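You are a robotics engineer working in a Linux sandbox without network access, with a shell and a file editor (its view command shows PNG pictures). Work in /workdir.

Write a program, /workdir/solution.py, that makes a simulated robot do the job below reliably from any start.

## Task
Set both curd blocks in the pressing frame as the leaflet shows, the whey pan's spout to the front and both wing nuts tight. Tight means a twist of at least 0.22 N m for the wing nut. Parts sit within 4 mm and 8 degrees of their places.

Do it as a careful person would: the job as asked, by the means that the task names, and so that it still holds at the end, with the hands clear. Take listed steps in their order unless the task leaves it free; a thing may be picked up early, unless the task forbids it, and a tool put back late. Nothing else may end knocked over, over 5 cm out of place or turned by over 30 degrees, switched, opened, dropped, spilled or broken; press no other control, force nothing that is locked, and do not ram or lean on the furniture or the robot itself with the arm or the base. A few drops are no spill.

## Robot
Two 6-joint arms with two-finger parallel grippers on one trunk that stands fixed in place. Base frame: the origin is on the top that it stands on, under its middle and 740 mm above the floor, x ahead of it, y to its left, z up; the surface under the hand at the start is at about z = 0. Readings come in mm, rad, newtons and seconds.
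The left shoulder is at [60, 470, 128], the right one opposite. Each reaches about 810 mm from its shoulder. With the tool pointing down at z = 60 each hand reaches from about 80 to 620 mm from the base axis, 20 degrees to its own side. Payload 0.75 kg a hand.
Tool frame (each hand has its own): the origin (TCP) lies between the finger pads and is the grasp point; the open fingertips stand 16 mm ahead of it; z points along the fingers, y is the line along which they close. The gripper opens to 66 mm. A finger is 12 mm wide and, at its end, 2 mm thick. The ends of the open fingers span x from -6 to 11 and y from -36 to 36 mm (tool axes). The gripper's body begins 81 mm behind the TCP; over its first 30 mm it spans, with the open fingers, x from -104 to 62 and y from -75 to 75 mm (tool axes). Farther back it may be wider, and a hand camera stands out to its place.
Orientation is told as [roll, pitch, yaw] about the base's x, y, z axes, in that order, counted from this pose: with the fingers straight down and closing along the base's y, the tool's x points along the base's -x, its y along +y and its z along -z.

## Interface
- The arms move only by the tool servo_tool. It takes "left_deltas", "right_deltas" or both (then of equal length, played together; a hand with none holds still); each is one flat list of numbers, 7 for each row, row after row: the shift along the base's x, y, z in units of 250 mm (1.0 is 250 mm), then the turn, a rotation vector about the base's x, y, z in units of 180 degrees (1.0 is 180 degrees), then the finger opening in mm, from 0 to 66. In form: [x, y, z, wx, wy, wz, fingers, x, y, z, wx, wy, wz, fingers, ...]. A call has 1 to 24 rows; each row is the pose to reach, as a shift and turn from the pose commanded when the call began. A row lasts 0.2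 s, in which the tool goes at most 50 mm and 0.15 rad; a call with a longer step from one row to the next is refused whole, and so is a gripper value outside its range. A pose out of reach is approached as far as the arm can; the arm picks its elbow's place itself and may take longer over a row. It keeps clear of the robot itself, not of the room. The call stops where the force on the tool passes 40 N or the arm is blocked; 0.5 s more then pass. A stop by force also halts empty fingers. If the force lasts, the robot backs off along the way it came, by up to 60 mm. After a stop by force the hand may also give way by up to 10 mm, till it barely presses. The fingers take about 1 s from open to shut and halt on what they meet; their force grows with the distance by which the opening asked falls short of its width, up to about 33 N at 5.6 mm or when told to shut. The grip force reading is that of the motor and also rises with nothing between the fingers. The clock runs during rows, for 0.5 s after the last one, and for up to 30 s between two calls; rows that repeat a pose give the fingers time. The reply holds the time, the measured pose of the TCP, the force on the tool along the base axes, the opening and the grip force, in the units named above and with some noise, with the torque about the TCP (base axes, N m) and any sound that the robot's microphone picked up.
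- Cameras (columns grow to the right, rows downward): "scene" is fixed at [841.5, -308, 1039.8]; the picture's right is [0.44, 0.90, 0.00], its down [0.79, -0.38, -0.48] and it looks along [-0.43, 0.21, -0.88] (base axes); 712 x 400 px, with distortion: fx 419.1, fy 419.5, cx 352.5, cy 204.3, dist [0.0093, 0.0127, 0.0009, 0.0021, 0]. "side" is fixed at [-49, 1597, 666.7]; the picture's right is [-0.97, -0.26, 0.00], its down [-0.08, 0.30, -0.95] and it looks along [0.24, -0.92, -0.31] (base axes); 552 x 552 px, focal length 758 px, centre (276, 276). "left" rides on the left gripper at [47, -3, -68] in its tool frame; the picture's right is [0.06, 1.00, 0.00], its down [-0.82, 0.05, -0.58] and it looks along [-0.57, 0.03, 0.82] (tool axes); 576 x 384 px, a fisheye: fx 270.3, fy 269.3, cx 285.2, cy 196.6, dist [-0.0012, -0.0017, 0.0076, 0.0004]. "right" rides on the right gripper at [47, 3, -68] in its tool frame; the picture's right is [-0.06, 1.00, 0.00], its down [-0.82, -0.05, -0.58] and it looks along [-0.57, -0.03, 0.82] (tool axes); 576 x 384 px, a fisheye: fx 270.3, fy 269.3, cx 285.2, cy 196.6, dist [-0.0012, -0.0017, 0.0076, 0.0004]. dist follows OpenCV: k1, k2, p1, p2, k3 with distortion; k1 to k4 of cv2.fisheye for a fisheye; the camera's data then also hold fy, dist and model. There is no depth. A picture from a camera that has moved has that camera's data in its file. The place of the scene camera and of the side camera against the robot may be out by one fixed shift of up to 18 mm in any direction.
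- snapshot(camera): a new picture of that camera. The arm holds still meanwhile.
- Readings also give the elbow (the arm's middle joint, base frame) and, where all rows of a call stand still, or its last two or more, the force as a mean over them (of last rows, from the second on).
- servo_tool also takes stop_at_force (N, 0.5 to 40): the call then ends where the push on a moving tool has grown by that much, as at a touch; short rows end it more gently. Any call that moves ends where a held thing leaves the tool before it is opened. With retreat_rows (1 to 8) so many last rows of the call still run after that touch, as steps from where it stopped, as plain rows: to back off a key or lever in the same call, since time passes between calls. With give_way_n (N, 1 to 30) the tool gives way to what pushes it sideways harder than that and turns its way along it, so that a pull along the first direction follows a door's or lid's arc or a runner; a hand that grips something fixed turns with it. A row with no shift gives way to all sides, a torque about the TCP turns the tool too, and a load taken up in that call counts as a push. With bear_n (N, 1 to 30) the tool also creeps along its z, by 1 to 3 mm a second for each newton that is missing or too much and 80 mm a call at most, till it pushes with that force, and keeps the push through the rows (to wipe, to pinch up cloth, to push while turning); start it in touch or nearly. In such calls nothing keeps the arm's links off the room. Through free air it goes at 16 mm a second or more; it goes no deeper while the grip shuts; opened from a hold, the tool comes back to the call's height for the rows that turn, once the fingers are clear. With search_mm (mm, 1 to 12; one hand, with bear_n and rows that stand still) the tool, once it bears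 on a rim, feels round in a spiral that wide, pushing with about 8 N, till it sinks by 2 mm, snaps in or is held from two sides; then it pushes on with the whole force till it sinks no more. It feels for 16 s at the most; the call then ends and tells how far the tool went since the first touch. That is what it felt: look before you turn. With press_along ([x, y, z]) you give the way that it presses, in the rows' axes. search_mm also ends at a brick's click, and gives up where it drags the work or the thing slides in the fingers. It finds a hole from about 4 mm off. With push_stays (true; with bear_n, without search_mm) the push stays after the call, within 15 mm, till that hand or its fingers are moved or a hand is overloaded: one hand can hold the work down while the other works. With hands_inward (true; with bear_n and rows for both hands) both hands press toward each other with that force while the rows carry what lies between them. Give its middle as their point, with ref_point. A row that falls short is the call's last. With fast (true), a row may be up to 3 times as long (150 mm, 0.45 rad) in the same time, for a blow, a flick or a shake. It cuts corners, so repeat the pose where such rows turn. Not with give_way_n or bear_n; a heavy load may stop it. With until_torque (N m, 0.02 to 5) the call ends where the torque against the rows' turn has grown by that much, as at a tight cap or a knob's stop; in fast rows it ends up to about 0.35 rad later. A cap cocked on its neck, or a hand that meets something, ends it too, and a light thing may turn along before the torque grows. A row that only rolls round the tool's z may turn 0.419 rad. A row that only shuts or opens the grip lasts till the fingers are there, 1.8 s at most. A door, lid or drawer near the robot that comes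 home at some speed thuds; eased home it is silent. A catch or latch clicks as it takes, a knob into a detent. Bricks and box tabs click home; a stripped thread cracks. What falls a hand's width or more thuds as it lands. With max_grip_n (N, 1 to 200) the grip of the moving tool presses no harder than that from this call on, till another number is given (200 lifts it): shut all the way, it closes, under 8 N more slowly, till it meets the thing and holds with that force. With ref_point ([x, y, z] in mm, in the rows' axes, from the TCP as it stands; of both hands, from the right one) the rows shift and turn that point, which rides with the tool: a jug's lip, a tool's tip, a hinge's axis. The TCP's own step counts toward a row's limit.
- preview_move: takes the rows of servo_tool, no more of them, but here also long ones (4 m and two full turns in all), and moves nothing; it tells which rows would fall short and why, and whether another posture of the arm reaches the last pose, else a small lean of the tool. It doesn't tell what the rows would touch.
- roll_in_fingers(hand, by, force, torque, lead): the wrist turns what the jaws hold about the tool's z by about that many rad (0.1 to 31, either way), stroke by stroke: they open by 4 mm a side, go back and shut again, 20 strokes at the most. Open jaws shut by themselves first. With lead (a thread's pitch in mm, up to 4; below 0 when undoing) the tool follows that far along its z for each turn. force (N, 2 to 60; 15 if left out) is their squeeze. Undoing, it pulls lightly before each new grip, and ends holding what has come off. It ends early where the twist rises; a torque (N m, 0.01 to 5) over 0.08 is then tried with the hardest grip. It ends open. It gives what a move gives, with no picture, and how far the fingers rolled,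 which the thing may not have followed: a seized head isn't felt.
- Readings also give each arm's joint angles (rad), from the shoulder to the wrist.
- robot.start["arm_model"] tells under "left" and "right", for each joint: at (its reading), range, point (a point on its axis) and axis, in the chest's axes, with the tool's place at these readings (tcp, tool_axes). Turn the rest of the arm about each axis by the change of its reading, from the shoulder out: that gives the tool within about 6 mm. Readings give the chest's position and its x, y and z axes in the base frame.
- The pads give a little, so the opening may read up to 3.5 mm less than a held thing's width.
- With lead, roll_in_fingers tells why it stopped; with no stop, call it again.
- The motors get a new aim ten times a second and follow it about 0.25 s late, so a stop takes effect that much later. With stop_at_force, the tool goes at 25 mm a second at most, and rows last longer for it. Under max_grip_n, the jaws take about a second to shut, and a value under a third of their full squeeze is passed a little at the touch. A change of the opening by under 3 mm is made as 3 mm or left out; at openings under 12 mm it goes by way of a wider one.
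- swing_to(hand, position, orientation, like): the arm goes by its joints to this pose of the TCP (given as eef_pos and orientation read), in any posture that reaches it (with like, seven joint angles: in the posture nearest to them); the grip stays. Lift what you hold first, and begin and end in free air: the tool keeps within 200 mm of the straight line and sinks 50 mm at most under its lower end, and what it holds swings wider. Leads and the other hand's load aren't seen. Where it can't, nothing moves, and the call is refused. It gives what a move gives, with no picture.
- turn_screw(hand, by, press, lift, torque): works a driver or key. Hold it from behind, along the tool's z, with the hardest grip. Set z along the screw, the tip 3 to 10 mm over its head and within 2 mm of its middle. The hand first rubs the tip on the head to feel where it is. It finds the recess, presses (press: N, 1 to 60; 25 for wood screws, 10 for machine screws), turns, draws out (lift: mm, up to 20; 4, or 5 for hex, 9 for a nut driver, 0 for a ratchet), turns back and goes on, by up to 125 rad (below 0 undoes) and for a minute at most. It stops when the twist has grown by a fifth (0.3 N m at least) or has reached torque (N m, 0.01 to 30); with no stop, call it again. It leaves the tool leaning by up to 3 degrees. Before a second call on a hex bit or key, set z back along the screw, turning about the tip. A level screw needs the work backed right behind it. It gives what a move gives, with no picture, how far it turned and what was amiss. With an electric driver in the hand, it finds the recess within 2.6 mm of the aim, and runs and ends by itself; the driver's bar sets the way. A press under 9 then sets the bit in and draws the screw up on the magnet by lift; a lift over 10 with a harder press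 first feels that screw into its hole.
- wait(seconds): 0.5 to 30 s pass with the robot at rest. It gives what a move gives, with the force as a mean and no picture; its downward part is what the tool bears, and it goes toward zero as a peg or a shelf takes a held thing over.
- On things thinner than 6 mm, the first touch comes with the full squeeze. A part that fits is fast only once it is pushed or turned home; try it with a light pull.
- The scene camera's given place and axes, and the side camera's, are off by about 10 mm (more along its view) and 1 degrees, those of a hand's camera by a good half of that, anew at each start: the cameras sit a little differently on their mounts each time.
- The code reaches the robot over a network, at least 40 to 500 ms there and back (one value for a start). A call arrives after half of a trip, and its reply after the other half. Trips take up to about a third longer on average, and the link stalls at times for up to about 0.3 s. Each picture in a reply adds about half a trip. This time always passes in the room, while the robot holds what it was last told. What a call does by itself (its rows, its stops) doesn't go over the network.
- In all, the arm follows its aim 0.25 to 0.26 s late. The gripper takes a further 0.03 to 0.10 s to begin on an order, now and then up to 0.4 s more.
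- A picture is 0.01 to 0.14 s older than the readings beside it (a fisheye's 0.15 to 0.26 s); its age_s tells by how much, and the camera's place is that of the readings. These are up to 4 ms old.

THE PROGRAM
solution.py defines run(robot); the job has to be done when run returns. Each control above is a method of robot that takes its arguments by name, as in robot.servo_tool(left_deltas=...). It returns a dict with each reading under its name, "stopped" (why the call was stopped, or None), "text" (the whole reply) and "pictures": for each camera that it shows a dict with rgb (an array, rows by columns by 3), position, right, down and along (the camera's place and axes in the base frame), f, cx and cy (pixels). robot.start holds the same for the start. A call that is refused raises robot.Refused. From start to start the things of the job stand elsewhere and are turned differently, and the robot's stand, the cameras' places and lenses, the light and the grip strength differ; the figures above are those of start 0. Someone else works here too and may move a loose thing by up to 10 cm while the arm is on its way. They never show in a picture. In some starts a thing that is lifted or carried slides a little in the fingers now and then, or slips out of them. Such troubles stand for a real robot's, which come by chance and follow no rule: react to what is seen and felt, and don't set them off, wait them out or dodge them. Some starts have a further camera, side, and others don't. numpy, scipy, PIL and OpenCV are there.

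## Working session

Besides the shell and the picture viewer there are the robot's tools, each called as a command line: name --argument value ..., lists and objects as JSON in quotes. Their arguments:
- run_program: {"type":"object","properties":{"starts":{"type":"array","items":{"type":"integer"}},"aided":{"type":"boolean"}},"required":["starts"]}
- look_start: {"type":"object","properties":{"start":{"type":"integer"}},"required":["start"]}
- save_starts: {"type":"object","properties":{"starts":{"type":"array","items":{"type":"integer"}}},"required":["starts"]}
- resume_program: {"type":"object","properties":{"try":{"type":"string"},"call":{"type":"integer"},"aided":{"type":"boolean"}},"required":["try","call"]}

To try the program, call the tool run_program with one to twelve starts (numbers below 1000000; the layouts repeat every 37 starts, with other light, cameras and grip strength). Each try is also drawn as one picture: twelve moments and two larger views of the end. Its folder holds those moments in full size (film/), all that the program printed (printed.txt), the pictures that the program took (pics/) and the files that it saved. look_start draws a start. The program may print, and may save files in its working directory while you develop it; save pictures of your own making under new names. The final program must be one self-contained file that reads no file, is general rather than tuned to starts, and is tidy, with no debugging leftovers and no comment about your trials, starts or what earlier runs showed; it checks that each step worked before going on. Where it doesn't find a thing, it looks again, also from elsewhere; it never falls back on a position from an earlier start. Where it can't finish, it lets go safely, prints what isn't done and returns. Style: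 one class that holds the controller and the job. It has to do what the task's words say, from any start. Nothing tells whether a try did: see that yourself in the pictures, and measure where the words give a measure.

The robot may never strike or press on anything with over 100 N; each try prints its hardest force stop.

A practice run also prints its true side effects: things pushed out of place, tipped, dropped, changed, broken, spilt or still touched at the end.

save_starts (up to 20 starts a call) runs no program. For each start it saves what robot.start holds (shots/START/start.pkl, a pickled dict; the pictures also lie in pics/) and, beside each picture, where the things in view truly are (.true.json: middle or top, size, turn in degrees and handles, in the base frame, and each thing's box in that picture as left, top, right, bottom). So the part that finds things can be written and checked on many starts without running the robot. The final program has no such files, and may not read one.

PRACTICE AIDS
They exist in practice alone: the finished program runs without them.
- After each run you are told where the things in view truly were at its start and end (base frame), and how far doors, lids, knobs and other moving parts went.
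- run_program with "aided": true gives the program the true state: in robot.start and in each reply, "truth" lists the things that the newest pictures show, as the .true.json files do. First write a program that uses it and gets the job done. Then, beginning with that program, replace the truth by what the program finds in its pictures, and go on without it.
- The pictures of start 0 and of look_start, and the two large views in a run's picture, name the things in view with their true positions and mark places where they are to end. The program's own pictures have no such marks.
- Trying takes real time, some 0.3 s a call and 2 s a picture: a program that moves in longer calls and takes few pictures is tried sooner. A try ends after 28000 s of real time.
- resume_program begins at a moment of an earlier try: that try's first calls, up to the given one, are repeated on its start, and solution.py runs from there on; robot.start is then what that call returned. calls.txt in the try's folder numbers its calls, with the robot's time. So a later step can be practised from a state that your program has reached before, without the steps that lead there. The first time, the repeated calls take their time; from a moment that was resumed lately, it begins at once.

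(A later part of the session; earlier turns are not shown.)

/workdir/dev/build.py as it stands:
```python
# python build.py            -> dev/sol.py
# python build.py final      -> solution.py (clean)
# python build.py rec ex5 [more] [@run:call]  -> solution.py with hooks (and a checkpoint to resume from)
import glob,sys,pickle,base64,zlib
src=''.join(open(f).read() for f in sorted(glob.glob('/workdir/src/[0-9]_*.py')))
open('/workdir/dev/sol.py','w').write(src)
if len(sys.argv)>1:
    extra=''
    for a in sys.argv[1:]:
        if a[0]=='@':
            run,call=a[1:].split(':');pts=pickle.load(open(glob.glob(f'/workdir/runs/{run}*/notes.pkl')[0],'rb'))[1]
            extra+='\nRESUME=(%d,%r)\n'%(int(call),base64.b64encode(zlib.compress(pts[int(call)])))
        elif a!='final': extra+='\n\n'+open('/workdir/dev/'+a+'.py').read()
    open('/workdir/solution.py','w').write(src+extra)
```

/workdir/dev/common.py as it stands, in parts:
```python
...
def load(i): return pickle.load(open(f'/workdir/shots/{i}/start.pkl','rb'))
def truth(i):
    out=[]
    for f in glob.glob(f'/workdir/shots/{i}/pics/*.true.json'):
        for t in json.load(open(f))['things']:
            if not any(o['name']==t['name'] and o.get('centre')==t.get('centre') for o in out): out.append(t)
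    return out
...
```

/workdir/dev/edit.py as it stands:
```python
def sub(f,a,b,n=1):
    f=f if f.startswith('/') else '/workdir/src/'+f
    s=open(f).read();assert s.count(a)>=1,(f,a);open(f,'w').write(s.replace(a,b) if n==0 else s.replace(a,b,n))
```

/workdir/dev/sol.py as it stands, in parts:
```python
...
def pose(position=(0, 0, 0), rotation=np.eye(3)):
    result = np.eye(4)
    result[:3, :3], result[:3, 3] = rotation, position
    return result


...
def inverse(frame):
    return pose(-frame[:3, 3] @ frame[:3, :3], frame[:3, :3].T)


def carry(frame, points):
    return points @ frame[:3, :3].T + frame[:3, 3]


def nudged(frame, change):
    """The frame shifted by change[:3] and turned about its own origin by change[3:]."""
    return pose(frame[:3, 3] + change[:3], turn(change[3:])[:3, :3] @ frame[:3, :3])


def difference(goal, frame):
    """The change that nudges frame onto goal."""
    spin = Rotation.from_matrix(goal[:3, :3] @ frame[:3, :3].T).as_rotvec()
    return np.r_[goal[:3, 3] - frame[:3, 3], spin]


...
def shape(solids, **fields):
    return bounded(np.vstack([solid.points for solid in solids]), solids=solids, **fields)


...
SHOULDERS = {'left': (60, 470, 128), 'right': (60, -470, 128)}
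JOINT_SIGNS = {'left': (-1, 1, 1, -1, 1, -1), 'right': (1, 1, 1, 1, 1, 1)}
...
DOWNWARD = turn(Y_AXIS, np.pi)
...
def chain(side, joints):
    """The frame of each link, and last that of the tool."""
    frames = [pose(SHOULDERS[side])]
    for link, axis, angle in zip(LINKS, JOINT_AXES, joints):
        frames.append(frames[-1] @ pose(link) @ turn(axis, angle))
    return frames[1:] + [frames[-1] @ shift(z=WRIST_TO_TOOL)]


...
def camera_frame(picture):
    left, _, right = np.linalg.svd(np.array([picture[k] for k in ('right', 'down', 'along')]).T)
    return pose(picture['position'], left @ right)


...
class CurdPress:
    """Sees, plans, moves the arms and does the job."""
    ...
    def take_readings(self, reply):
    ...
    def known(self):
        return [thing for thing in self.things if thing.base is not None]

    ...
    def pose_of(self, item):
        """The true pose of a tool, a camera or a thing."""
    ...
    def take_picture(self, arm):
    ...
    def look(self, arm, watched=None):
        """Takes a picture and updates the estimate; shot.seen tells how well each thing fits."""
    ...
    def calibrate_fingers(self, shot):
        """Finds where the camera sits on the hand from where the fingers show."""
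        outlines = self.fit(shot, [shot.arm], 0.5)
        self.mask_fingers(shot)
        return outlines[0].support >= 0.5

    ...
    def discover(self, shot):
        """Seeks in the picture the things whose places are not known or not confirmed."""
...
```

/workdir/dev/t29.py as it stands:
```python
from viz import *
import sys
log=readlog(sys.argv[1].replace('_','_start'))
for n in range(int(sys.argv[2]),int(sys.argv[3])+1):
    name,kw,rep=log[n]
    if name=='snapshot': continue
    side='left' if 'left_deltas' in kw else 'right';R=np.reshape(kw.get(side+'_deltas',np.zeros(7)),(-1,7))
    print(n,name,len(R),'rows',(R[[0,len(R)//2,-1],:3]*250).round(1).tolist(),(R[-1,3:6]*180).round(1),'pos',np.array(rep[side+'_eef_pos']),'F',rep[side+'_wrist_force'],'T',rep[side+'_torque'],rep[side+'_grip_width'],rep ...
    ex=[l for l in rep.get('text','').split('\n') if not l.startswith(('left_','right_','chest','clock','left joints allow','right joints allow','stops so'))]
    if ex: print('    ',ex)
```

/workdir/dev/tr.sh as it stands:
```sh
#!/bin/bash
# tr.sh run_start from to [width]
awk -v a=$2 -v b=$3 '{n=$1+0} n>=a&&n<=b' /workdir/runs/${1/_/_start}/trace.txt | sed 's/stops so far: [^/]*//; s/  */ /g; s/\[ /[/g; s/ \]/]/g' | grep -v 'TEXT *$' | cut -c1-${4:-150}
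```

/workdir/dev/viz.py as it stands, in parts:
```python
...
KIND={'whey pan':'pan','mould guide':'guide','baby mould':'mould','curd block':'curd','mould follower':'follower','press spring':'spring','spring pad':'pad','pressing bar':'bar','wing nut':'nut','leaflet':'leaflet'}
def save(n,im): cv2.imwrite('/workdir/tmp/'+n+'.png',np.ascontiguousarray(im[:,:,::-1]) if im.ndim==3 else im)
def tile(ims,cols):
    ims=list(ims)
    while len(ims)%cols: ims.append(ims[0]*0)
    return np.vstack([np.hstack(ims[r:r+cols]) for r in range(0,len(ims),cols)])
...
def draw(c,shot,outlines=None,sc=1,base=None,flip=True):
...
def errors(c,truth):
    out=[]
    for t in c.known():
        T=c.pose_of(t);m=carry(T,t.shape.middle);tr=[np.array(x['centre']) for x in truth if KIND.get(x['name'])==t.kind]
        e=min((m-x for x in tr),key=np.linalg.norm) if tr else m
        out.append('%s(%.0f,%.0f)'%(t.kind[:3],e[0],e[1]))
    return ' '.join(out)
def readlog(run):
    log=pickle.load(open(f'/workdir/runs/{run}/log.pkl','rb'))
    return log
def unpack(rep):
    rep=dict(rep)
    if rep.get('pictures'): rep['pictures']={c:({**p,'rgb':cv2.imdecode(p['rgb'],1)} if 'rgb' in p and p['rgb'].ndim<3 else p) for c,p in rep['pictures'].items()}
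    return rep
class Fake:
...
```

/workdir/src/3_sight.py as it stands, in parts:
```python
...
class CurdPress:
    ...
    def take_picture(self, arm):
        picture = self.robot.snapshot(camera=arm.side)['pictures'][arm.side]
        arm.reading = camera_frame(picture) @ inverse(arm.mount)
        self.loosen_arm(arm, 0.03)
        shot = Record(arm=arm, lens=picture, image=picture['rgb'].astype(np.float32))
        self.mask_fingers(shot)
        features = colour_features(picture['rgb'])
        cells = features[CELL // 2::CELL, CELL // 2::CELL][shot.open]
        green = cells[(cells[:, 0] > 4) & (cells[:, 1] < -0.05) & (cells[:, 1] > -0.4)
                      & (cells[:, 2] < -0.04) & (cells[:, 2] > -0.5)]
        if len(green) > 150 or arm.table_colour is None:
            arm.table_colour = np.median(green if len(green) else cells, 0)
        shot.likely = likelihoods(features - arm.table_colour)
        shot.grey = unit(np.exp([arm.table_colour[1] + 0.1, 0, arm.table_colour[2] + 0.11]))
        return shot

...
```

```bash
cd /workdir/dev; export OPENBLAS_NUM_THREADS=1; cat > t35.py <<'E'
from viz import *
import sys,glob
from scipy.optimize import least_squares
for run in sorted(glob.glob('/workdir/runs/019*'))[:7]:
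  log=pickle.load(open(run+'/log.pkl','rb'))
  for side in SHOULDERS:
    D=[];last=None
    for n,(name,kw,rep) in enumerate(log):
        if name!='snapshot':
            last=(np.array(rep[side+'_eef_pos']),np.array(rep[side+'_orientation']),np.delete(rep[side+'_joint angles'],2)*JOINT_SIGNS[side])
        if name=='start' or name=='snapshot' and kw['camera']==side: D.append(last+(camera_frame(rep['pictures'][side]),))
    rd=[pose(p,Rotation.from_euler('xyz',e).as_matrix())@DOWNWARD for p,e,q,c in D];fk=[chain(side,d[2])[6] for d in D]
    M0=inverse(rd[0])@D[0][3]
    def res(x,src): return np.array([difference(nudged(r,x[:6])@nudged(M0,x[6:]),d[3])*(1,1,1,100,100,100) for r,d in zip(src,D)])
    out=run[-8:]+' '+side[0]+' %d'%len(D)
    for nm,src in(('eef',rd),('fk',fk)):
        s=least_squares(lambda x:np.r_[res(x,src).ravel(),x*.01],np.zeros(12),loss='soft_l1',f_scale=.3);R=res(s.x,src)
        print(out,nm,'bias',s.x[:3],s.x[3:6]*1e3,'mount',nudged(M0,s.x[6:])[:3,3],'rms',R.std(0),'first',R[0])
E
python t35.py
```

```text
9_start1 l 104 eef bias [-1.16 -0.35  0.1 ] [ 0.82  0.31 -1.15] mount [ 47.07  -2.85 -68.48] rms [0.14 0.15 0.14 0.06 0.06 0.07] first [-0.07 -0.05  0.2   0.03 -0.11  0.01]
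9_start1 l 104 fk bias [-1.21 -0.32  0.29] [ 0.72  0.43 -0.54] mount [ 47.02  -2.87 -68.36] rms [0.25 0.22 0.37 0.08 0.07 0.07] first [0.13 0.14 0.08 0.09 0.08 0.11]
9_start1 r 63 eef bias [-0.5   0.51  0.27] [0.48 0.27 0.58] mount [ 47.05   2.74 -68.69] rms [0.15 0.16 0.19 0.06 0.07 0.06] first [-0.18  0.13  0.   -0.02 -0.11  0.07]
9_start1 r 63 fk bias [-0.37  0.43  0.29] [ 0.48  0.23 -0.48] mount [ 47.02   2.83 -68.77] rms [0.24 0.19 0.28 0.08 0.09 0.09] first [ 0.08  0.06  0.08 -0.01  0.02  0.01]
_start14 l 118 eef bias [-0.98  0.49  0.04] [ 0.18 -0.45 -0.36] mount [ 47.06  -2.85 -68.56] rms [0.17 0.16 0.18 0.06 0.06 0.07] first [-0.03 -0.08  0.03 -0.01 -0.1   0.03]
_start14 l 118 fk bias [-1.    0.48  0.28] [ 0.05 -0.42 -0.13] mount [ 47.    -2.89 -68.43] rms [0.31 0.25 0.36 0.09 0.08 0.08] first [-0.03  0.15  0.21 -0.02  0.02 -0.12]
_start14 r 193 eef bias [-0.03  0.58  0.52] [ 0.2  -0.33 -0.2 ] mount [ 47.04   2.8  -68.41] rms [0.16 0.16 0.15 0.06 0.07 0.06] first [-0.04 -0.1   0.02  0.04  0.06  0.04]
_start14 r 193 fk bias [-0.02  0.66  0.36] [ 0.25 -0.43  0.55] mount [ 47.03   2.9  -68.63] rms [0.26 0.24 0.29 0.08 0.07 0.08] first [ 0.12 -0.36  0.02 -0.14  0.08 -0.04]
_start17 l 132 eef bias [0.35 1.42 0.37] [ 0.54  0.02 -1.33] mount [ 47.05  -2.93 -68.24] rms [0.15 0.16 0.17 0.06 0.06 0.06] first [ 0.08 -0.12 -0.29 -0.05  0.1   0.07]
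_start17 l 132 fk bias [0.22 1.39 0.2 ] [ 0.6   0.46 -0.64] mount [ 46.99  -2.87 -68.45] rms [0.27 0.23 0.33 0.09 0.08 0.08] first [-0.09 -0.1  -0.29  0.05  0.08 -0.05]
_start17 r 89 eef bias [0.66 0.23 0.53] [ 0.33  0.04 -0.48] mount [ 47.03   2.8  -68.55] rms [0.15 0.16 0.17 0.06 0.07 0.06] first [ 0.18  0.02 -0.12 -0.13 -0.07 -0.02]
_start17 r 89 fk bias [0.67 0.21 0.79] [ 0.43 -0.08 -0.19] mount [ 46.99   2.86 -68.39] rms [0.24 0.23 0.32 0.09 0.07 0.1 ] first [ 0.28 -0.16  0.05 -0.01 -0.05  0.09]
9_start2 l 59 eef bias [-1.34  0.05  0.15] [-0.79  0.12 -0.12] mount [ 47.04  -2.82 -68.48] rms [0.15 0.14 0.13 0.06 0.06 0.06] first [ 0.2   0.01  0.05 -0.1   0.08  0.1 ]
9_start2 l 59 fk bias [-1.27  0.07  0.18] [-0.54  0.15  0.47] mount [ 47.01  -2.84 -68.48] rms [0.24 0.24 0.27 0.08 0.07 0.09] first [-0.05  0.24 -0.15  0.09  0.02 -0.02]
9_start2 r 85 eef bias [-0.37  0.57  0.5 ] [-0.74  0.52  0.01] mount [ 47.03   2.77 -68.49] rms [0.18 0.15 0.17 0.06 0.06 0.06] first [-0.1   0.21 -0.   -0.02  0.02 -0.08]
9_start2 r 85 fk bias [-0.33  0.59  0.61] [-0.75  0.31  0.04] mount [ 47.04   2.81 -68.45] rms [0.24 0.23 0.28 0.09 0.07 0.08] first [ 0.13 -0.29  0.11  0.02  0.06 -0.09]
9_start3 l 67 eef bias [-0.46 -0.79  0.11] [-0.16  0.51  0.09] mount [ 47.05  -2.8  -68.49] rms [0.16 0.16 0.2  0.07 0.05 0.06] first [-0.22  0.34  0.28 -0.    0.03  0.02]
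9_start3 l 67 fk bias [-0.52 -0.72  0.05] [0.35 0.74 1.25] mount [ 47.02  -2.74 -68.52] rms [0.23 0.22 0.35 0.09 0.08 0.08] first [-0.19  0.46 -0.1   0.11  0.1   0.11]
9_start3 r 64 eef bias [-0.45  0.1   0.34] [0.44 0.38 0.64] mount [ 47.07   2.83 -68.59] rms [0.18 0.15 0.3  0.07 0.07 0.06] first [ 0.07  0.09 -0.06  0.07  0.04  0.04]
9_start3 r 64 fk bias [-0.33  0.05  0.4 ] [0.14 0.44 0.35] mount [ 47.15   3.03 -68.47] rms [0.28 0.24 0.4  0.08 0.08 0.08] first [ 0.43  0.11  0.16  0.07 -0.1  -0.14]
_start31 l 12 eef bias [ 0.86 -0.41 -1.08] [-1.6   1.03  4.79] mount [ 47.17  -2.69 -69.67] rms [0.21 0.17 0.21 0.06 0.07 0.07] first [-0.03 -0.17  0.34  0.11  0.    0.08]
_start31 l 12 fk bias [ 0.92 -0.48  0.08] [-1.94  0.38  0.96] mount [ 47.03  -2.94 -68.55] rms [0.18 0.17 0.11 0.06 0.09 0.07] first [-0.1   0.09  0.03  0.08  0.15 -0.06]
_start31 r 12 eef bias [ 0.03 -0.57 -0.79] [-2.01  0.24 -4.41] mount [ 47.26   2.51 -69.61] rms [0.16 0.13 0.11 0.06 0.04 0.06] first [-0.15 -0.15  0.03 -0.08 -0.01 -0.01]
_start31 r 12 fk bias [-0.17 -0.78 -0.98] [-2.53  0.87  2.44] mount [ 47.09   2.8  -70.06] rms [0.15 0.15 0.25 0.04 0.08 0.09] first [ 0.25 -0.12 -0.23  0.01 -0.   -0.13]
9_start4 l 76 eef bias [-0.42  1.26  0.1 ] [0.54 0.67 0.12] mount [ 47.09  -2.82 -68.5 ] rms [0.15 0.18 0.2  0.07 0.07 0.07] first [-0.14  0.3  -0.26 -0.02  0.01  0.14]
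9_start4 l 76 fk bias [-0.39  1.36  0.38] [ 0.7   0.44 -0.87] mount [ 46.96  -2.93 -68.27] rms [0.21 0.25 0.27 0.08 0.07 0.08] first [ 0.09  0.53 -0.01 -0.02  0.05  0.07]
9_start4 r 62 eef bias [0.46 0.53 0.55] [ 0.75  0.49 -0.73] mount [ 47.05   2.82 -68.46] rms [0.14 0.14 0.19 0.07 0.06 0.07] first [ 0.02  0.06  0.15  0.07 -0.08 -0.02]
9_start4 r 62 fk bias [0.51 0.48 0.64] [ 0.71  0.46 -1.48] mount [ 47.09   2.88 -68.44] rms [0.24 0.21 0.34 0.08 0.08 0.08] first [ 0.02  0.21 -0.06  0.    0.07  0.04]
```

```bash
cd /workdir/dev; export OPENBLAS_NUM_THREADS=1; for s in 3 4 8 14 17; do echo "== $s"; grep -B5 -A2 "LOST" ../runs/019_start$s/trace.txt | sed 's/stops so far: [^/]*//; s/  */ /g; s/\[ /[/g; s/ \]/]/g' | grep -v 'TEXT *$' | cut -c1-170; done
```

```text
== 3
 170 look r curd sup 0.62 rel [224.7 -272.8 31.8] lean 1.3 yaw 30.1 inhand [1.5 -0.5 0.7] [-0.2 -1. 0.] | fr77 le85 cu62
170 PUT [-18.9 18.9 -12.3 11.]
171 TEXT stopped in row 11 (right hand): the held thing left the tool; the commanded pose is now the measured one
171 put failed curd
171 PUT [-18.9 18.9 -12.3 11.]
172 LOST curd [232.1 2. 175.5]
 173 fingers 66.0 -> 65.8 F [-3.4 -9.2 -5.3]
 174 look r curd sup 0.00 rel [2.1 2. 0.] lean 0.0 yaw 0.0 | fr86 le99 pa71 ba86 gu87 mo96 mo91 cu0 cu87 fo90 sp88 pa100
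== 4
 292 look l follower sup 0.75 rel [-2. 2.4 11.] lean 10.5 yaw -44.8 | fr90 le84 pa57 ba95 gu68 mo64 fo75 sp90 nu97
 293 glide err [0.8 -0.8 0.9] [-0.2 0.3 -0.3] F [0.8 0.3 1.7] w 33.9 
 294 glide err [0.4 0.3 -0.8] [-0. 0.3 -0.3] F [4.8 -6.7 0.7] w 33.9 
 295 fingers 0 -> 18.4 F [3. -5.8 0.2]
296 TEXT stopped in row 7 (left hand): the held thing left the tool; the commanded pose is now the measured one
296 LOST follower [373.6 109.3 112.6]
 297 fingers 66.0 -> 65.8 F [0.1 0.1 0.8]
 298 look l follower sup 0.00 rel [-0.9 1.9 -74.1] lean 0.1 yaw 0.5 | fr91 le87 pa59 ba95 gu87 mo51 mo93 cu0 cu100 sp97 sp92
== 8
 31 look l pan sup 0.81 rel [-144.7 237. -20.3] lean 0.2 yaw 37.7 | fr89 le100 pa81 ba100 gu100 mo100
 32 glide err [0.8 0.5 0.6] [0.2 -0.3 -0.1] F [0.6 -0.9 2.] w 17.2 
 33 glide err [0.2 0.6 -0.2] [0.1 -0.2 0.] F [-0.5 -0.8 2.8] w 17.2 
 34 fingers 0 -> 2.3 F [-1.1 -0.3 9.]
35 TEXT stopped in row 9 (left hand): the held thing left the tool; the commanded pose is now the measured one
35 LOST pan [225.4 296.2 32.1]
 36 fingers 66.0 -> 65.5 F [-0.9 -0.2 -0.9]
 37 look l pan sup 0.08 rel [-142.7 236.4 -20.4] lean 0.1 yaw -0.1 | fr82 le89 pa8 ba94 gu98 mo99 mo100 cu83 cu79 nu76 nu91
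--
 370 glide err [-2.8 -0. 1.4] [-0.1 -0.3 -0.3] F [4.9 -11.8 -0.4] w 42.9 
 371 glide err [1.1 0.3 0.7] [-0.3 0.1 0.1] F [-2.2 6.8 -0.1] w 42.9 
 372 glide err [0.2 -0.8 -1.5] [-0.1 -0.3 0.1] F [0.7 -2.7 2.] w 42.9 
 373 fingers 0 -> 27.3 F [-0.8 3.6 3.1]
374 TEXT stopped in row 9 (left hand): the held thing left the tool; the commanded pose is now the measured one
374 LOST spring [273.8 -65.6 33.2]
 375 fingers 66.0 -> 65.9 F [-2.5 6. -1.4]
 376 look l spring sup 0.04 rel [-95.3 -175.4 -84.8] lean 0.3 yaw -0.2 | fr85 le50 pa74 gu83 mo100 sp4 nu97 nu100
== 14
 695 glide err [-0.2 -1.7 -0.] [-0.3 0.1 -0.] F [-8.3 -10.4 -4.1] w 18.6 
698 TEXT / stopped in row 7 (right hand): the held thing left the tool; the commanded pose is now the measured one
698 LOST nut [368.6 -151.9 173.7]
 699 fingers 66.0 -> 65.5 F [-1.6 -0.4 -0.6]
== 17
 503 glide err [-0.8 -0.8 0.6] [0. 0.2 0.2] F [4.8 -9.2 1.5] w 34.0 
 504 glide err [-1.3 0.1 1.1] [0. 0.2 0.2] F [5.5 -9.2 -0.2] w 34.0 
 505 glide err [-0.3 0.7 -1.] [-0. -0. 0.2] F [0.9 -2.8 1.3] w 34.0 
 506 fingers 0 -> 18.7 F [0.4 -2.1 1.8]
507 TEXT stopped in row 9 (left hand): the held thing left the tool; the commanded pose is now the measured one
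507 LOST follower [369.4 15.9 113.3]
 508 fingers 66.0 -> 66.0 F [0.7 -0.8 0.7]
 509 look l follower sup 0.00 rel [-2.2 4.2 -74.2] lean 0.1 yaw 0.0 | fr99 le74 pa100 gu81 mo70 mo71 cu0 fo80 sp79 sp71 nu78
```

```bash
cd /workdir/dev; export OPENBLAS_NUM_THREADS=1; grep -h refound ../runs/019_start{3,8}/printed.txt; grep -A25 "^171 TEXT" ../runs/019_start3/trace.txt | cut -c1-140 | head -0; python t29.py 019_3 171 172;  python t29.py 019_8 374 374; python t29.py 019_8 35 35;python look.py 019_3 170 174 019_8 37 376 019_4 298 019_17 509 raw=1 cols=3
```

```text
92 refound mould [ 581.7 -302.3   -0. ] -> [ 503.2 -334.7    0. ] lean 0
186 refound curd [232.1   2.    0. ] -> [ 452.  -264.7   -0. ] lean 0
315 refound curd [379.8 115.1  26.4] -> [408.9 206.6  -0. ] lean 0
39 refound pan [225.4 296.2   0. ] -> [229.  298.1  -0. ] lean 0
409 refound spring [273.8 -65.6   0. ] -> [270.4 -92.   -0. ] lean 0
171 servo_tool 22 rows [[1.0, 0.5, 2.2], [-51.1, 50.8, 58.7], [-268.3, 156.5, 64.0]] [ 0.4  0.2 44.8] pos [ 439.9 -258.5  145.5] F [-1.7, -1.5, -1.2] T [0.1, -0.15, 0.03] 23.8 368.0
     ['stopped in row 11 (right hand): the held thing left the tool; the commanded pose is now the measured one']
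172 servo_tool 23 rows [[2.5, 1.4, 22.4], [-22.6, 65.4, 71.1], [-209.7, 257.3, 78.3]] [ 1.8 -0.7 40.9] pos [232.7  -1.8 226.5] F [-2.9, -10.6, -5.0] T [0.16, -0.05, 0.01] 0.0 373.8
374 servo_tool 9 rows [[1.5, -5.3, 29.9], [0.6, -4.2, 53.6], [0.5, -3.7, 61.0]] [-3.  -0.8 -0.1] pos [272.5 -71.9  71. ] F [-1.7, 6.8, -0.8] T [-0.16, -0.04, -0.04] 12.5 614.5
     ['stopped in row 9 (left hand): the held thing left the tool; the commanded pose is now the measured one']
35 servo_tool 9 rows [[8.1, -5.1, 12.4], [7.5, -4.3, 35.2], [7.2, -4.0, 42.7]] [-1.3 -2.2  0.4] pos [259.4 317.6  54.1] F [-1.1, 1.1, -0.8] T [-0.09, -0.11, 0.02] 0.0 62.8
     ['stopped in row 9 (left hand): the held thing left the tool; the commanded pose is now the measured one']
```

View /workdir/tmp/look.png

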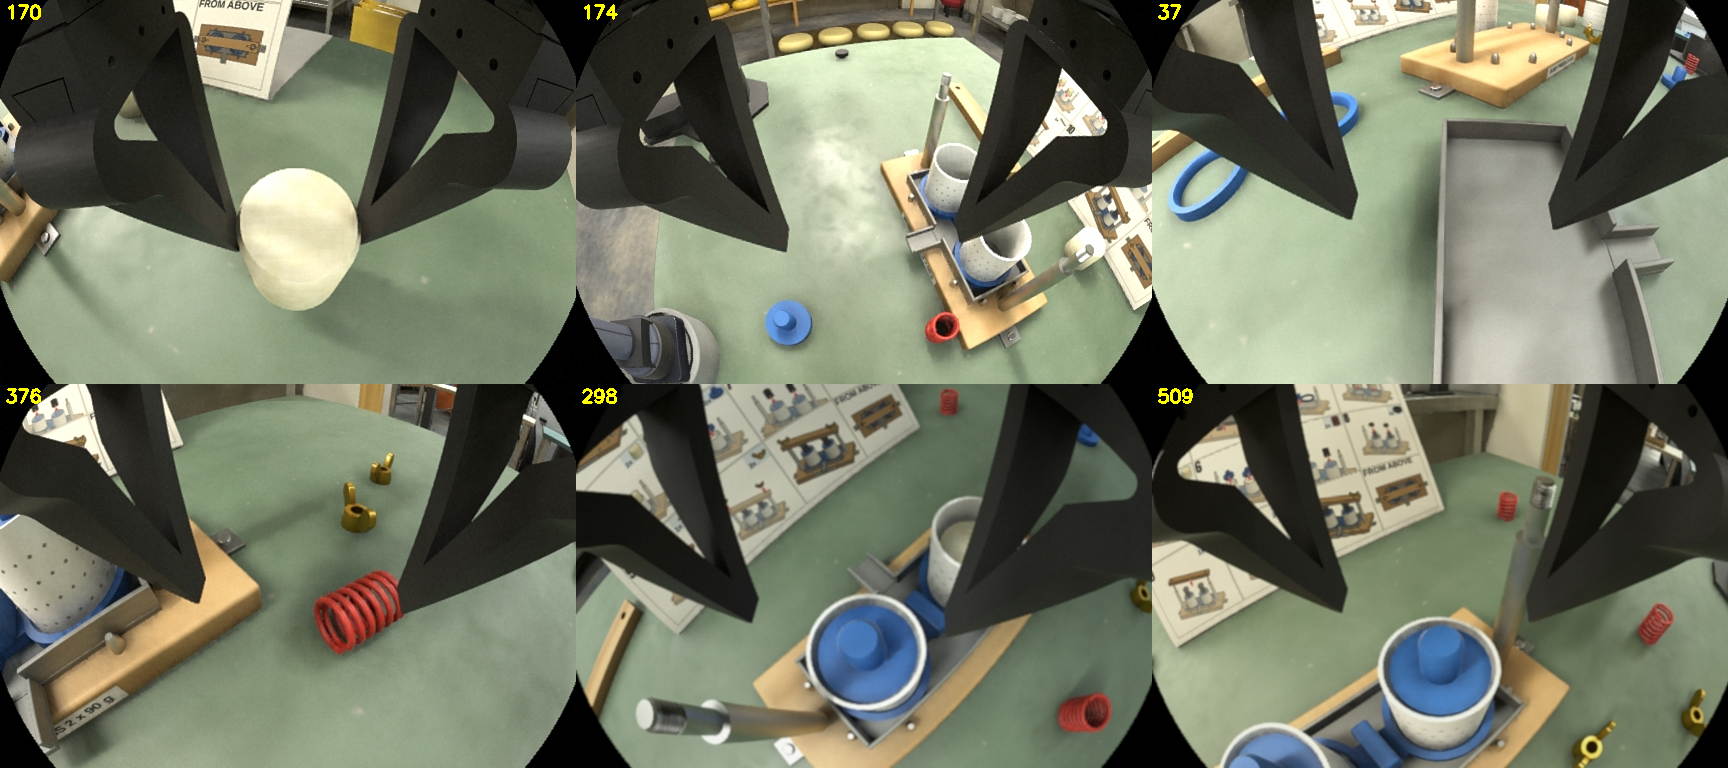

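```bash
cd /workdir/dev; export OPENBLAS_NUM_THREADS=1; python - <<'E'
from edit import sub
sub('3_sight.py',"        arm.reading = camera_frame(picture) @ inverse(arm.mount)\n","")
E
cat edit.py t10.py; ./tr.sh 019_31 0 30 190; python look.py 019_31 19 21 23 25 cols=2
```

```text
def sub(f,a,b,n=1):
    f=f if f.startswith('/') else '/workdir/src/'+f
    s=open(f).read();assert s.count(a)>=1,(f,a);open(f,'w').write(s.replace(a,b) if n==0 else s.replace(a,b,n))
from viz import *
import common,sys
def replay(run,show=False):
    st=int(run.split('start')[1]);log=readlog(run);r=Fake(unpack(log[0][2]));c=CurdPress(r);tr=common.truth(st);ims=[];cal=set();t0=time.time()
    for name,kw,rep in log[1:]:
        if name=='servo_tool': c.take_readings(rep);continue
        r.rep=unpack(rep);arm=c.arms[kw['camera']=='right']
        if arm.side not in cal or abs(arm.opening-66)>5 and arm.side+'2' not in cal:
            cal.add(arm.side+'2'*(arm.side in cal));sh=c.take_picture(arm);ok=c.calibrate_fingers(sh)
            if not ok: print('fingers fail')
        sh=c.look(arm);c.discover(sh)
        if show: ims.append(draw(c,sh));print(len(ims)-1,' '.join('%s%.0f'%(o.item.kind[:2],o.support*100) for o in sh.seen.values()))
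    print(run,'%.0fs'%(time.time()-t0),errors(c,tr),'| missing',[t.kind for t in c.things if t.base is None])
    return c,ims
if __name__=='__main__':
    if len(sys.argv)>1:
        c,ims=replay(SURV[int(sys.argv[1])],True);pickle.dump(ims,open('/workdir/tmp/ims.pkl','wb'))
        save('a',tile([ims[int(k)] for k in sys.argv[2].split(',')],3))
    else:
        for run in SURV: replay(run)
 7 look r | 
 9 look r | mo39 cu95 cu100 sp94 sp82 nu75
 11 look r | le82 mo82 cu98 cu90 fo68 sp90 nu76
11 refound follower [133.5 -200.5 0.] -> [136.1 -200.1 0.] lean 0
 13 look r | le51 mo100 cu100 cu94 fo100 fo91 sp93 nu94
 15 look r | le97 ba97 mo86 mo100 cu88 cu94 fo97 fo93 sp100 nu80
 19 look l | le75 ba98 fo3 fo4
 21 look l | le3 ba0 pa0
21 refound bar [488.5 207.9 -0.] -> [516.9 163.4 0.] lean 0
 23 look l | le62 ba15 pa77 pa11
23 refound bar [519.4 162. 0.] -> [493.5 205.2 -0.] lean 0
23 refound pad [379. 254.1 -0.] -> [8.9 57.4 0.] lean 0
 25 look l | le51 ba0 gu7 mo4 mo2 cu18 cu3 fo15 fo14 sp0 pa0 nu0 nu3
25 refound follower [147.2 -202.2 0.] -> [153.5 -188.2 -0.] lean 0
25 refound follower [233.7 -107.3 0.] -> [241.2 -90.2 -0.] lean 0
25 refound pad [364.9 301.6 0.] -> [380.2 331.9 0.] lean 0
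25 refound mould [436.3 -77. -0.] -> [442.7 -51.3 -0.] lean 0
 27 look l | fr39 le100 ba99 gu94 mo5 mo100 cu78 pa9 pa9
27 refound frame [356. -63.6 -0.] -> [349.5 -84.1 -0.] lean 0
27 refound mould [444. -63.1 -0.] -> [441.7 -85.4 0.] lean 0
27 refound pad [382.6 317.9 -0.] -> [374.8 300.5 0.] lean 0
27 refound pad [21.6 65.4 -0.] -> [13.5 71.4 0.] lean 0
 30 look r | fr89 mo86 cu67 cu67 nu84
```

View /workdir/tmp/look.png

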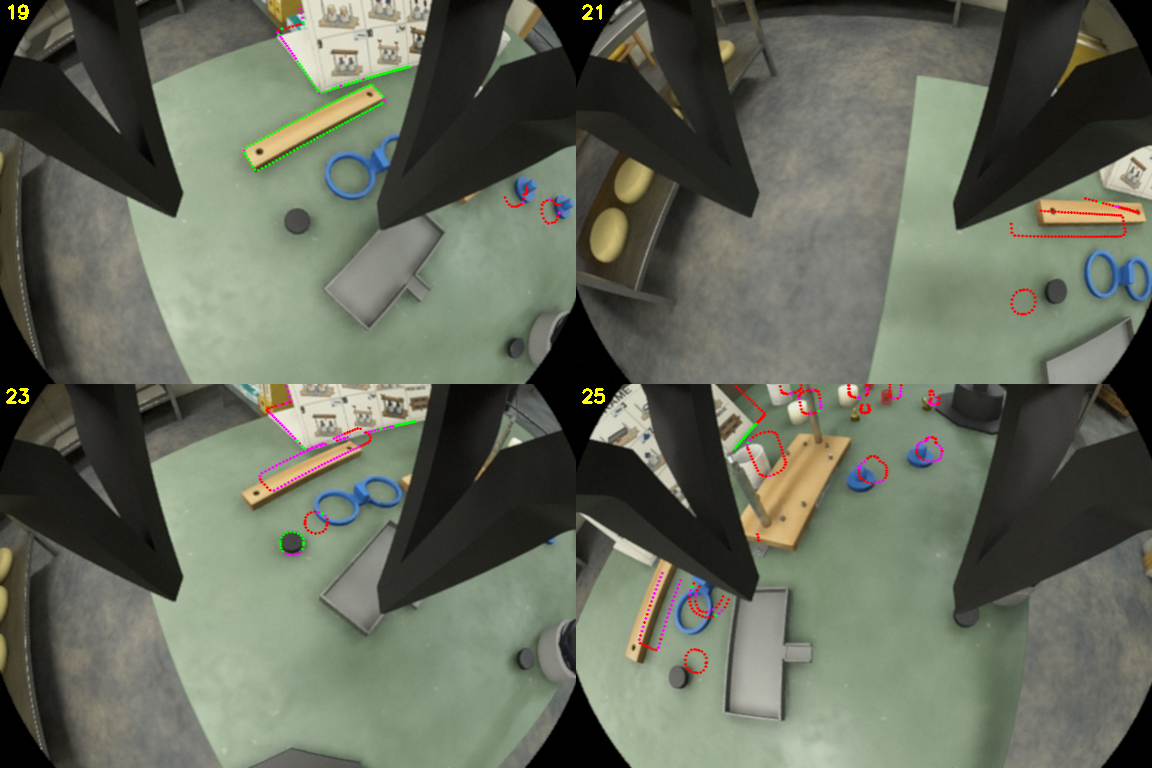

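```bash
cd /workdir/dev; export OPENBLAS_NUM_THREADS=1; python build.py; cat > t36.py <<'E'
# survey replay: python t36.py [run [show list]]
from viz import *
import common,sys,glob
def replay(run,show=False):
    st=int(run.split('start')[1]);log=readlog(run);r=Fake(unpack(log[0][2]));c=CurdPress(r);tr=common.truth(st%37);ims={};t0=time.time();looks=0;low=[]
    for n,(name,kw,rep) in enumerate(log):
        if n==0: continue
        if name!='snapshot': c.take_readings(rep);continue
        r.rep=unpack(rep);arm=c.arms[kw['camera']=='right']
        if not arm.calibrated:
            arm.calibrated=c.calibrate_fingers(c.take_picture(arm))
            if not arm.calibrated: print('fingers fail')
            if log[n+1][0]=='snapshot': continue
        sh=c.look(arm);sup=[o.support for o in sh.seen.values() if o.count>12];txt=' '.join('%s%.0f'%(o.item.kind[:2],o.support*100) for o in sh.seen.values());c.discover(sh);looks+=1
        if sup: low.append(np.mean(sup))
        if show: ims[n]=draw(c,sh);print(n,arm.side[0],txt,'||',errors(c,tr),'\n     ',np.degrees(c.state[arm.offset]).round(1),c.state[arm.camera.block][:3].round(1))
        if looks==10: break
    E=[]
    for t in c.known():
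        m=carry(c.pose_of(t),t.shape.middle);x=[np.array(x['centre']) for x in tr if KIND.get(x['name'])==t.kind]
        if x: E.append((min(np.linalg.norm((m-y)[:2]) for y in x),t.kind))
    print(run,'%.0fs'%(time.time()-t0),'support',np.round(low,1),'worst',' '.join('%s%.0f'%(k[:3],e) for e,k in sorted(E)[::-1][:3]),'| missing',[t.kind for t in c.things if t.trust<1],flush=True)
    return c,ims
if __name__=='__main__':
    if len(sys.argv)>1 and '_' in sys.argv[1]:
        c,ims=replay(sys.argv[1].replace('_','_start'),True)
        if len(sys.argv)>2: save('look',tile([ims[int(k)] for k in sys.argv[2].split(',')],2))
    else:
        from multiprocessing import Pool
        def f(run): replay(run)
        runs=[x.split('/')[-1] for p in sys.argv[1:] for x in sorted(glob.glob('/workdir/runs/'+p+'*'))]
        with Pool(2) as P: P.map(f,runs,1)
E
python t36.py 019_31 2>&1 | cut -c1-330
```

```text
7 r  || lea(645,-36) mou(-35,22) cur(-33,25) cur(-28,25) fol(-37,22) fol(-37,23) spr(-25,28) spr(-26,23) nut(-29,24) 
      [ 0.8  0.2  0.8  6.1  1.7 -1.6] [-7.9  0.8  3.5]
9 r mo39 cu95 cu98 sp92 sp82 nu72 || lea(634,-21) mou(-46,25) cur(-32,29) cur(-23,25) fol(-40,9) fol(-45,15) spr(-15,25) spr(-20,18) nut(-28,21) 
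      [ 1.7 -0.1  1.3  4.6  1.4 -3.9] [-7.9  0.9  3.5]
11 r le83 mo81 cu98 cu88 fo64 sp89 nu74 || lea(638,-19) mou(-43,28) mou(-27,42) cur(-28,31) cur(-19,26) fol(-32,12) fol(-41,16) spr(-11,26) spr(-17,20) nut(-25,23) nut(-15,12) 
      [ 2.1  0.5 -0.   4.4  1.9 -3.6] [-7.7  0.8  3.6]
13 r le48 mo100 cu100 cu94 fo100 fo91 sp93 nu94 || lea(641,-16) bar(-65,28) mou(-41,29) mou(-22,44) cur(-26,33) cur(-17,28) fol(-29,11) fol(-37,16) spr(-9,28) spr(-14,21) nut(-22,24) nut(-13,13) 
      [ 2.9  0.3  0.   4.2  1.3 -2.8] [-7.9  0.9  3.5]
15 r le98 ba97 mo86 mo100 cu88 cu94 fo97 fo93 sp100 nu80 || lea(642,-15) bar(-63,30) mou(-40,30) mou(-20,44) cur(-25,34) cur(-16,28) fol(-29,12) fol(-36,17) spr(-8,28) spr(-14,22) nut(-22,25) nut(-12,14) 
      [ 3.   0.4 -0.1  4.2  1.3 -2.6] [-7.8  0.8  3.5]
19 l le78 ba98 fo2 fo0 || lea(649,-26) bar(-50,24) mou(-33,24) mou(-19,36) cur(-22,27) cur(-15,23) fol(-25,11) fol(-30,14) spr(-9,23) spr(-13,18) pad(-55,17) nut(-19,21) nut(-12,12) 
      [ 3.  -2.5  0.3 -2.8  8.4  3.4] [ 0.  -4.2 10.5]
21 l le6 ba0 pa0 || lea(649,-26) bar(-20,-20) mou(-33,24) mou(-19,35) cur(-22,27) cur(-15,23) fol(-25,11) fol(-30,14) spr(-9,23) spr(-13,18) pad(-54,17) pad(-35,-38) nut(-19,21) nut(-12,12) 
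      [ 2.8 -2.7  0.6 -2.7  8.   3.3] [ 0.  -4.2 10.5]
23 l le55 ba0 pa82 pa12 || lea(653,-31) bar(-47,23) gui(-38,16) mou(-30,21) mou(-19,31) cur(-20,24) cur(-14,21) fol(-23,11) fol(-27,13) spr(-9,21) spr(-13,17) pad(-48,15) pad(-47,-28) nut(-18,19) nut(-12,12) 
      [ 2.2 -2.8  0.5 -2.4  7.2  3.3] [ 0.1 -4.2 10.6]
25 l le0 ba0 gu12 mo1 mo0 cu5 cu3 fo15 fo4 sp0 pa0 nu0 nu10 || fra(364,-48) lea(655,-33) bar(-45,22) gui(-37,15) mou(-8,49) mou(-18,30) cur(-20,23) cur(-14,20) fol(-2,26) fol(-5,33) spr(-9,20) spr(-13,16) pad(-21,51) pad(-44,-24) nut(-17,18) nut(-11,12) 
      [ 0.7 -3.6  1.  -1.8  6.7  1.8] [ 0.2 -4.2 10.6]
27 l fr6 le100 ba86 gu79 mo3 mo95 cu57 pa5 pa7 || fra(347,-82) lea(661,-42) bar(-34,16) gui(-31,12) mou(-22,10) mou(-17,22) cur(-17,17) cur(-13,15) fol(-6,19) fol(-9,23) spr(-10,16) spr(-12,13) pad(-37,16) pad(-47,-9) nut(-15,14) nut(-11,10) 
      [-1.  -2.1  0.2 -1.2  5.8  0.8] [ 0.5 -4.1 10.9]
019_start31 11s support [0.8 0.8 0.9 0.9 0.4 0.  0.4 0.  0.5] worst pad48 pad41 bar38 | missing ['pan', 'nut']
```

```bash
cd /workdir/dev; export OPENBLAS_NUM_THREADS=1; grep -n "TAKE nut" ../runs/019_start{9,14}/trace.txt | cut -c1-120;  ./tr.sh 019_14 520 585 140 | sed 's/|.*//'
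```

```text
../runs/019_start9/trace.txt:437:484 TAKE nut right tilt 0 cost 0.1  [ 169.4 -326.1   -0. ]
../runs/019_start9/trace.txt:524:611 TAKE nut right tilt 0 cost 1.2  [ 269.5 -344.8   -0.3]
../runs/019_start14/trace.txt:495:546 TAKE nut right tilt 0 cost 0.1  [ 165.9 -174.    -0. ]
 521 look l bar sup 1.00 rel [164.1 216.4 -135.8] lean 0.4 yaw 0.1 
 523 look l bar sup 1.00 rel [164.2 216.4 -135.8] lean 0.4 yaw 0.1 
 524 glide err [0.9 0.6 -0.] [0.2 -0.4 0.4] F [1.3 0.1 1.9] w 51.9 
 525 fingers 0 -> 35.3 F [1.4 -0.4 4.7]
 526 glide err [-0.5 1. -0.8] [0.3 -0.2 -0.1] F [-0.2 0.7 -3.7] w 35.3 
 527 look l bar sup 1.00 rel [163.1 218.9 -106.2] lean 0.8 yaw -0.0 inhand [-0.8 -0.2 1.4] [0.4 0.2 0.1] 
527 PUT [-21.3 16.8 -7.4 5.6]
 529 look l bar sup 1.00 rel [-0.6 1.7 92.6] lean 0.3 yaw 0.0 inhand [-0.8 -0.2 1.5] [0.4 0.3 0.1] 
 532 look r bar sup 0.81 rel [0.4 0.8 45.2] lean 0.3 yaw 0.3 inhand [-0.7 -0.2 1.2] [0.4 0.1 0.1] 
 533 glide err [1.3 0.8 0.6] [0.1 -0.3 0.3] F [1.3 -0.9 1.2] w 35.3 
 534 look r bar sup 0.85 rel [1.1 0.9 35.4] lean 0.3 yaw 0.3 inhand [-0.5 -0.2 1.2] [0.3 0.1 0.] 
 535 glide err [-0.1 0.1 -2.7] [0.3 0.2 0.] F [-5.7 6.9 -2.8] w 35.3 
 536 look r bar sup 0.83 rel [-0.3 0.3 31.7] lean 0.4 yaw 0.1 inhand [-0.3 -0.2 1.2] [0.3 0.1 0.] 
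 537 glide err [0.1 -0.4 -0.2] [0. 0.1 0.1] F [2.1 -1.1 -2.7] w 35.3 
 538 look r bar sup 0.87 rel [-0.2 -0.3 34.3] lean 0.1 yaw 0.1 inhand [-0.3 -0.2 1.3] [0.2 0.1 0.] 
 539 glide err [0.4 -0.1 1.7] [-0.2 -0.1 -0.1] F [6.7 -8.2 0.4] w 35.3 
 540 look r bar sup 0.87 rel [0.3 -0.1 26.2] lean 0.2 yaw -0.1 inhand [-0.3 -0.2 1.3] [0.2 0.1 -0.] 
 541 glide err [0.6 0.7 8.6] [-0.6 -0.6 0.2] F [-4.4 8.4 6.] w 35.3 
 542 glide err [0.7 0.7 8.6] [-0.6 -0.5 0.3] F [1.9 1.6 11.7] w 35.3 
 543 glide err [0.7 0.8 8.5] [-0.8 -0.4 0.2] F [1.8 0.6 11.7] w 35.3 
 544 fingers 51 -> 51.5 F [2.3 -2.5 0.6]
 545 glide err [-0.5 0.9 -3.4] [0.8 0.2 -0.2] F [-3.5 5.2 -3.6] w 51.5 
 546 look l bar sup 0.88 rel [0.5 0.4 0.1] lean 0.2 yaw 0.1 
546 CHECKPOINT nut
546 TAKE nut right tilt 0 cost 0.1 [165.9 -174. -0.]
 549 look r nut sup 0.83 rel [-201.3 -24.8 -164.7] lean 0.2 yaw -35.5 
 551 look r nut sup 0.77 rel [-201.2 -24.7 -164.7] lean 0.2 yaw -35.6 
 552 glide err [-0. 0.5 -0.1] [-0.3 0. -0.1] F [0. 1.9 3.3] w 35.0 
 553 fingers 0 -> 19.9 F [1. 1.7 6.]
 554 glide err [0.7 0.6 0.4] [0.1 -0.1 -0.1] F [0.2 0.2 -4.9] w 19.9 
 555 look r nut sup 0.91 rel [-200.8 -23.2 -134.7] lean 1.5 yaw -35.5 inhand [0.3 -0.3 0.] [0. 1.4 0.1] 
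555 PUT [-21.2 18.1 -7.6 9.7]
 558 look r nut sup 0.98 rel [-0.2 -0.1 62.5] lean 0.5 yaw 88.8 inhand [0.5 -0.4 -0.2] [0.1 1.8 -0.1] 
 560 look r nut sup 0.99 rel [0.3 0.4 17.6] lean 0.2 yaw 89.0 inhand [0.6 -0.4 -0.3] [0.1 1.9 -0.] 
 561 glide err [0.2 -0.9 -0.2] [-0. 0.1 -0.1] F [4.4 3.3 1.] w 19.9 
 562 look r nut sup 1.00 rel [0.2 0.4 7.3] lean 0.1 yaw 89.0 inhand [0.7 -0.4 -0.4] [0.1 2. -0.] 
 563 glide err [0.8 -0.2 3.5] [0.3 -0.2 -0.1] F [4.5 5.8 3.7] w 19.9 
 564 look r nut sup 0.99 rel [0.9 1.2 2.3] lean 0.5 yaw 89.1 inhand [0.6 -0.4 -0.4] [0.1 1.9 -0.] 
 565 glide err [1. -0.2 2.8] [0.6 -0.5 -0.1] F [2. 1.4 12.4] w 19.9 
 566 look r nut sup 0.98 rel [1.2 1.2 1.9] lean 0.6 yaw 89.2 inhand [0.7 -0.4 -0.4] [0.1 2. 0.1] 
 567 glide err [0.8 -0.1 -1.3] [0.1 -0. -0.] F [-4.4 -4.6 -3.8] w 19.9 
 568 look r nut sup 0.99 rel [0.8 1.2 6.1] lean 0.1 yaw 89.2 inhand [0.7 -0.3 -0.4] [0.1 2.2 0.2] 
 569 glide err [-0.4 -1.2 -0.4] [-0.3 0.4 0.] F [4. 4.4 -0.1] w 19.9 
 570 look r nut sup 0.98 rel [-0.4 -0.2 6.5] lean 0.6 yaw 89.3 inhand [0.8 -0.3 -0.4] [0.1 2.3 0.2] 
 571 glide err [0.4 -0.4 2.5] [0. -0.2 0.3] F [5. 5.8 1.9] w 19.9 
 572 look r nut sup 0.99 rel [0.4 0.7 1.2] lean 0.2 yaw 89.4 inhand [0.8 -0.4 -0.4] [0.2 2.4 0.3] 
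 573 glide err [0.2 -0.7 2.4] [0.2 -0.3 -0.1] F [5.1 4.6 2.6] w 19.9 
 574 glide err [0.2 -0.6 2.3] [0. -0.1 -0.1] F [-4.8 -5.7 -1.2] w 19.9 
575 TEXT / stopped in row 4 (right hand): the force on the tool passed its limit at 40 N (the readings are from after the stop); the command
 575 glide err [0.6 -1.9 0.3] [-0.3 -0.1 -0.2] F [-2. -1.4 -2.6] w 19.8 stopped in row 4 (right hand): the force on the tool passed its limi
 578 glide err [-0.2 1.5 14.3] [0.9 0.4 -0.1] F [-0.6 -0.1 -3.5] w 18.6 
 579 look r nut sup 0.92 rel [-0.1 1.3 26.8] lean 4.3 yaw 23.8 inhand [2.9 -0.5 0.1] [0.2 0.4 22.3] 
579 not caught
579 PUT [-21.4 18.7 -8. 10.2]
 582 look r nut sup 0.89 rel [0.7 4.4 38.1] lean 0.5 yaw -69.4 inhand [3. -0.6 -0.] [0.2 0.3 22.3] 
 584 look r nut sup 0.91 rel [0.7 2.2 28.2] lean 1.7 yaw -69.3 inhand [2.9 -0.6 0.] [0.3 0.2 22.3] 
 585 glide err [0.1 0.1 8.2] [1. -1. -0.] F [1.1 1.1 2.2] w 18.6 
```

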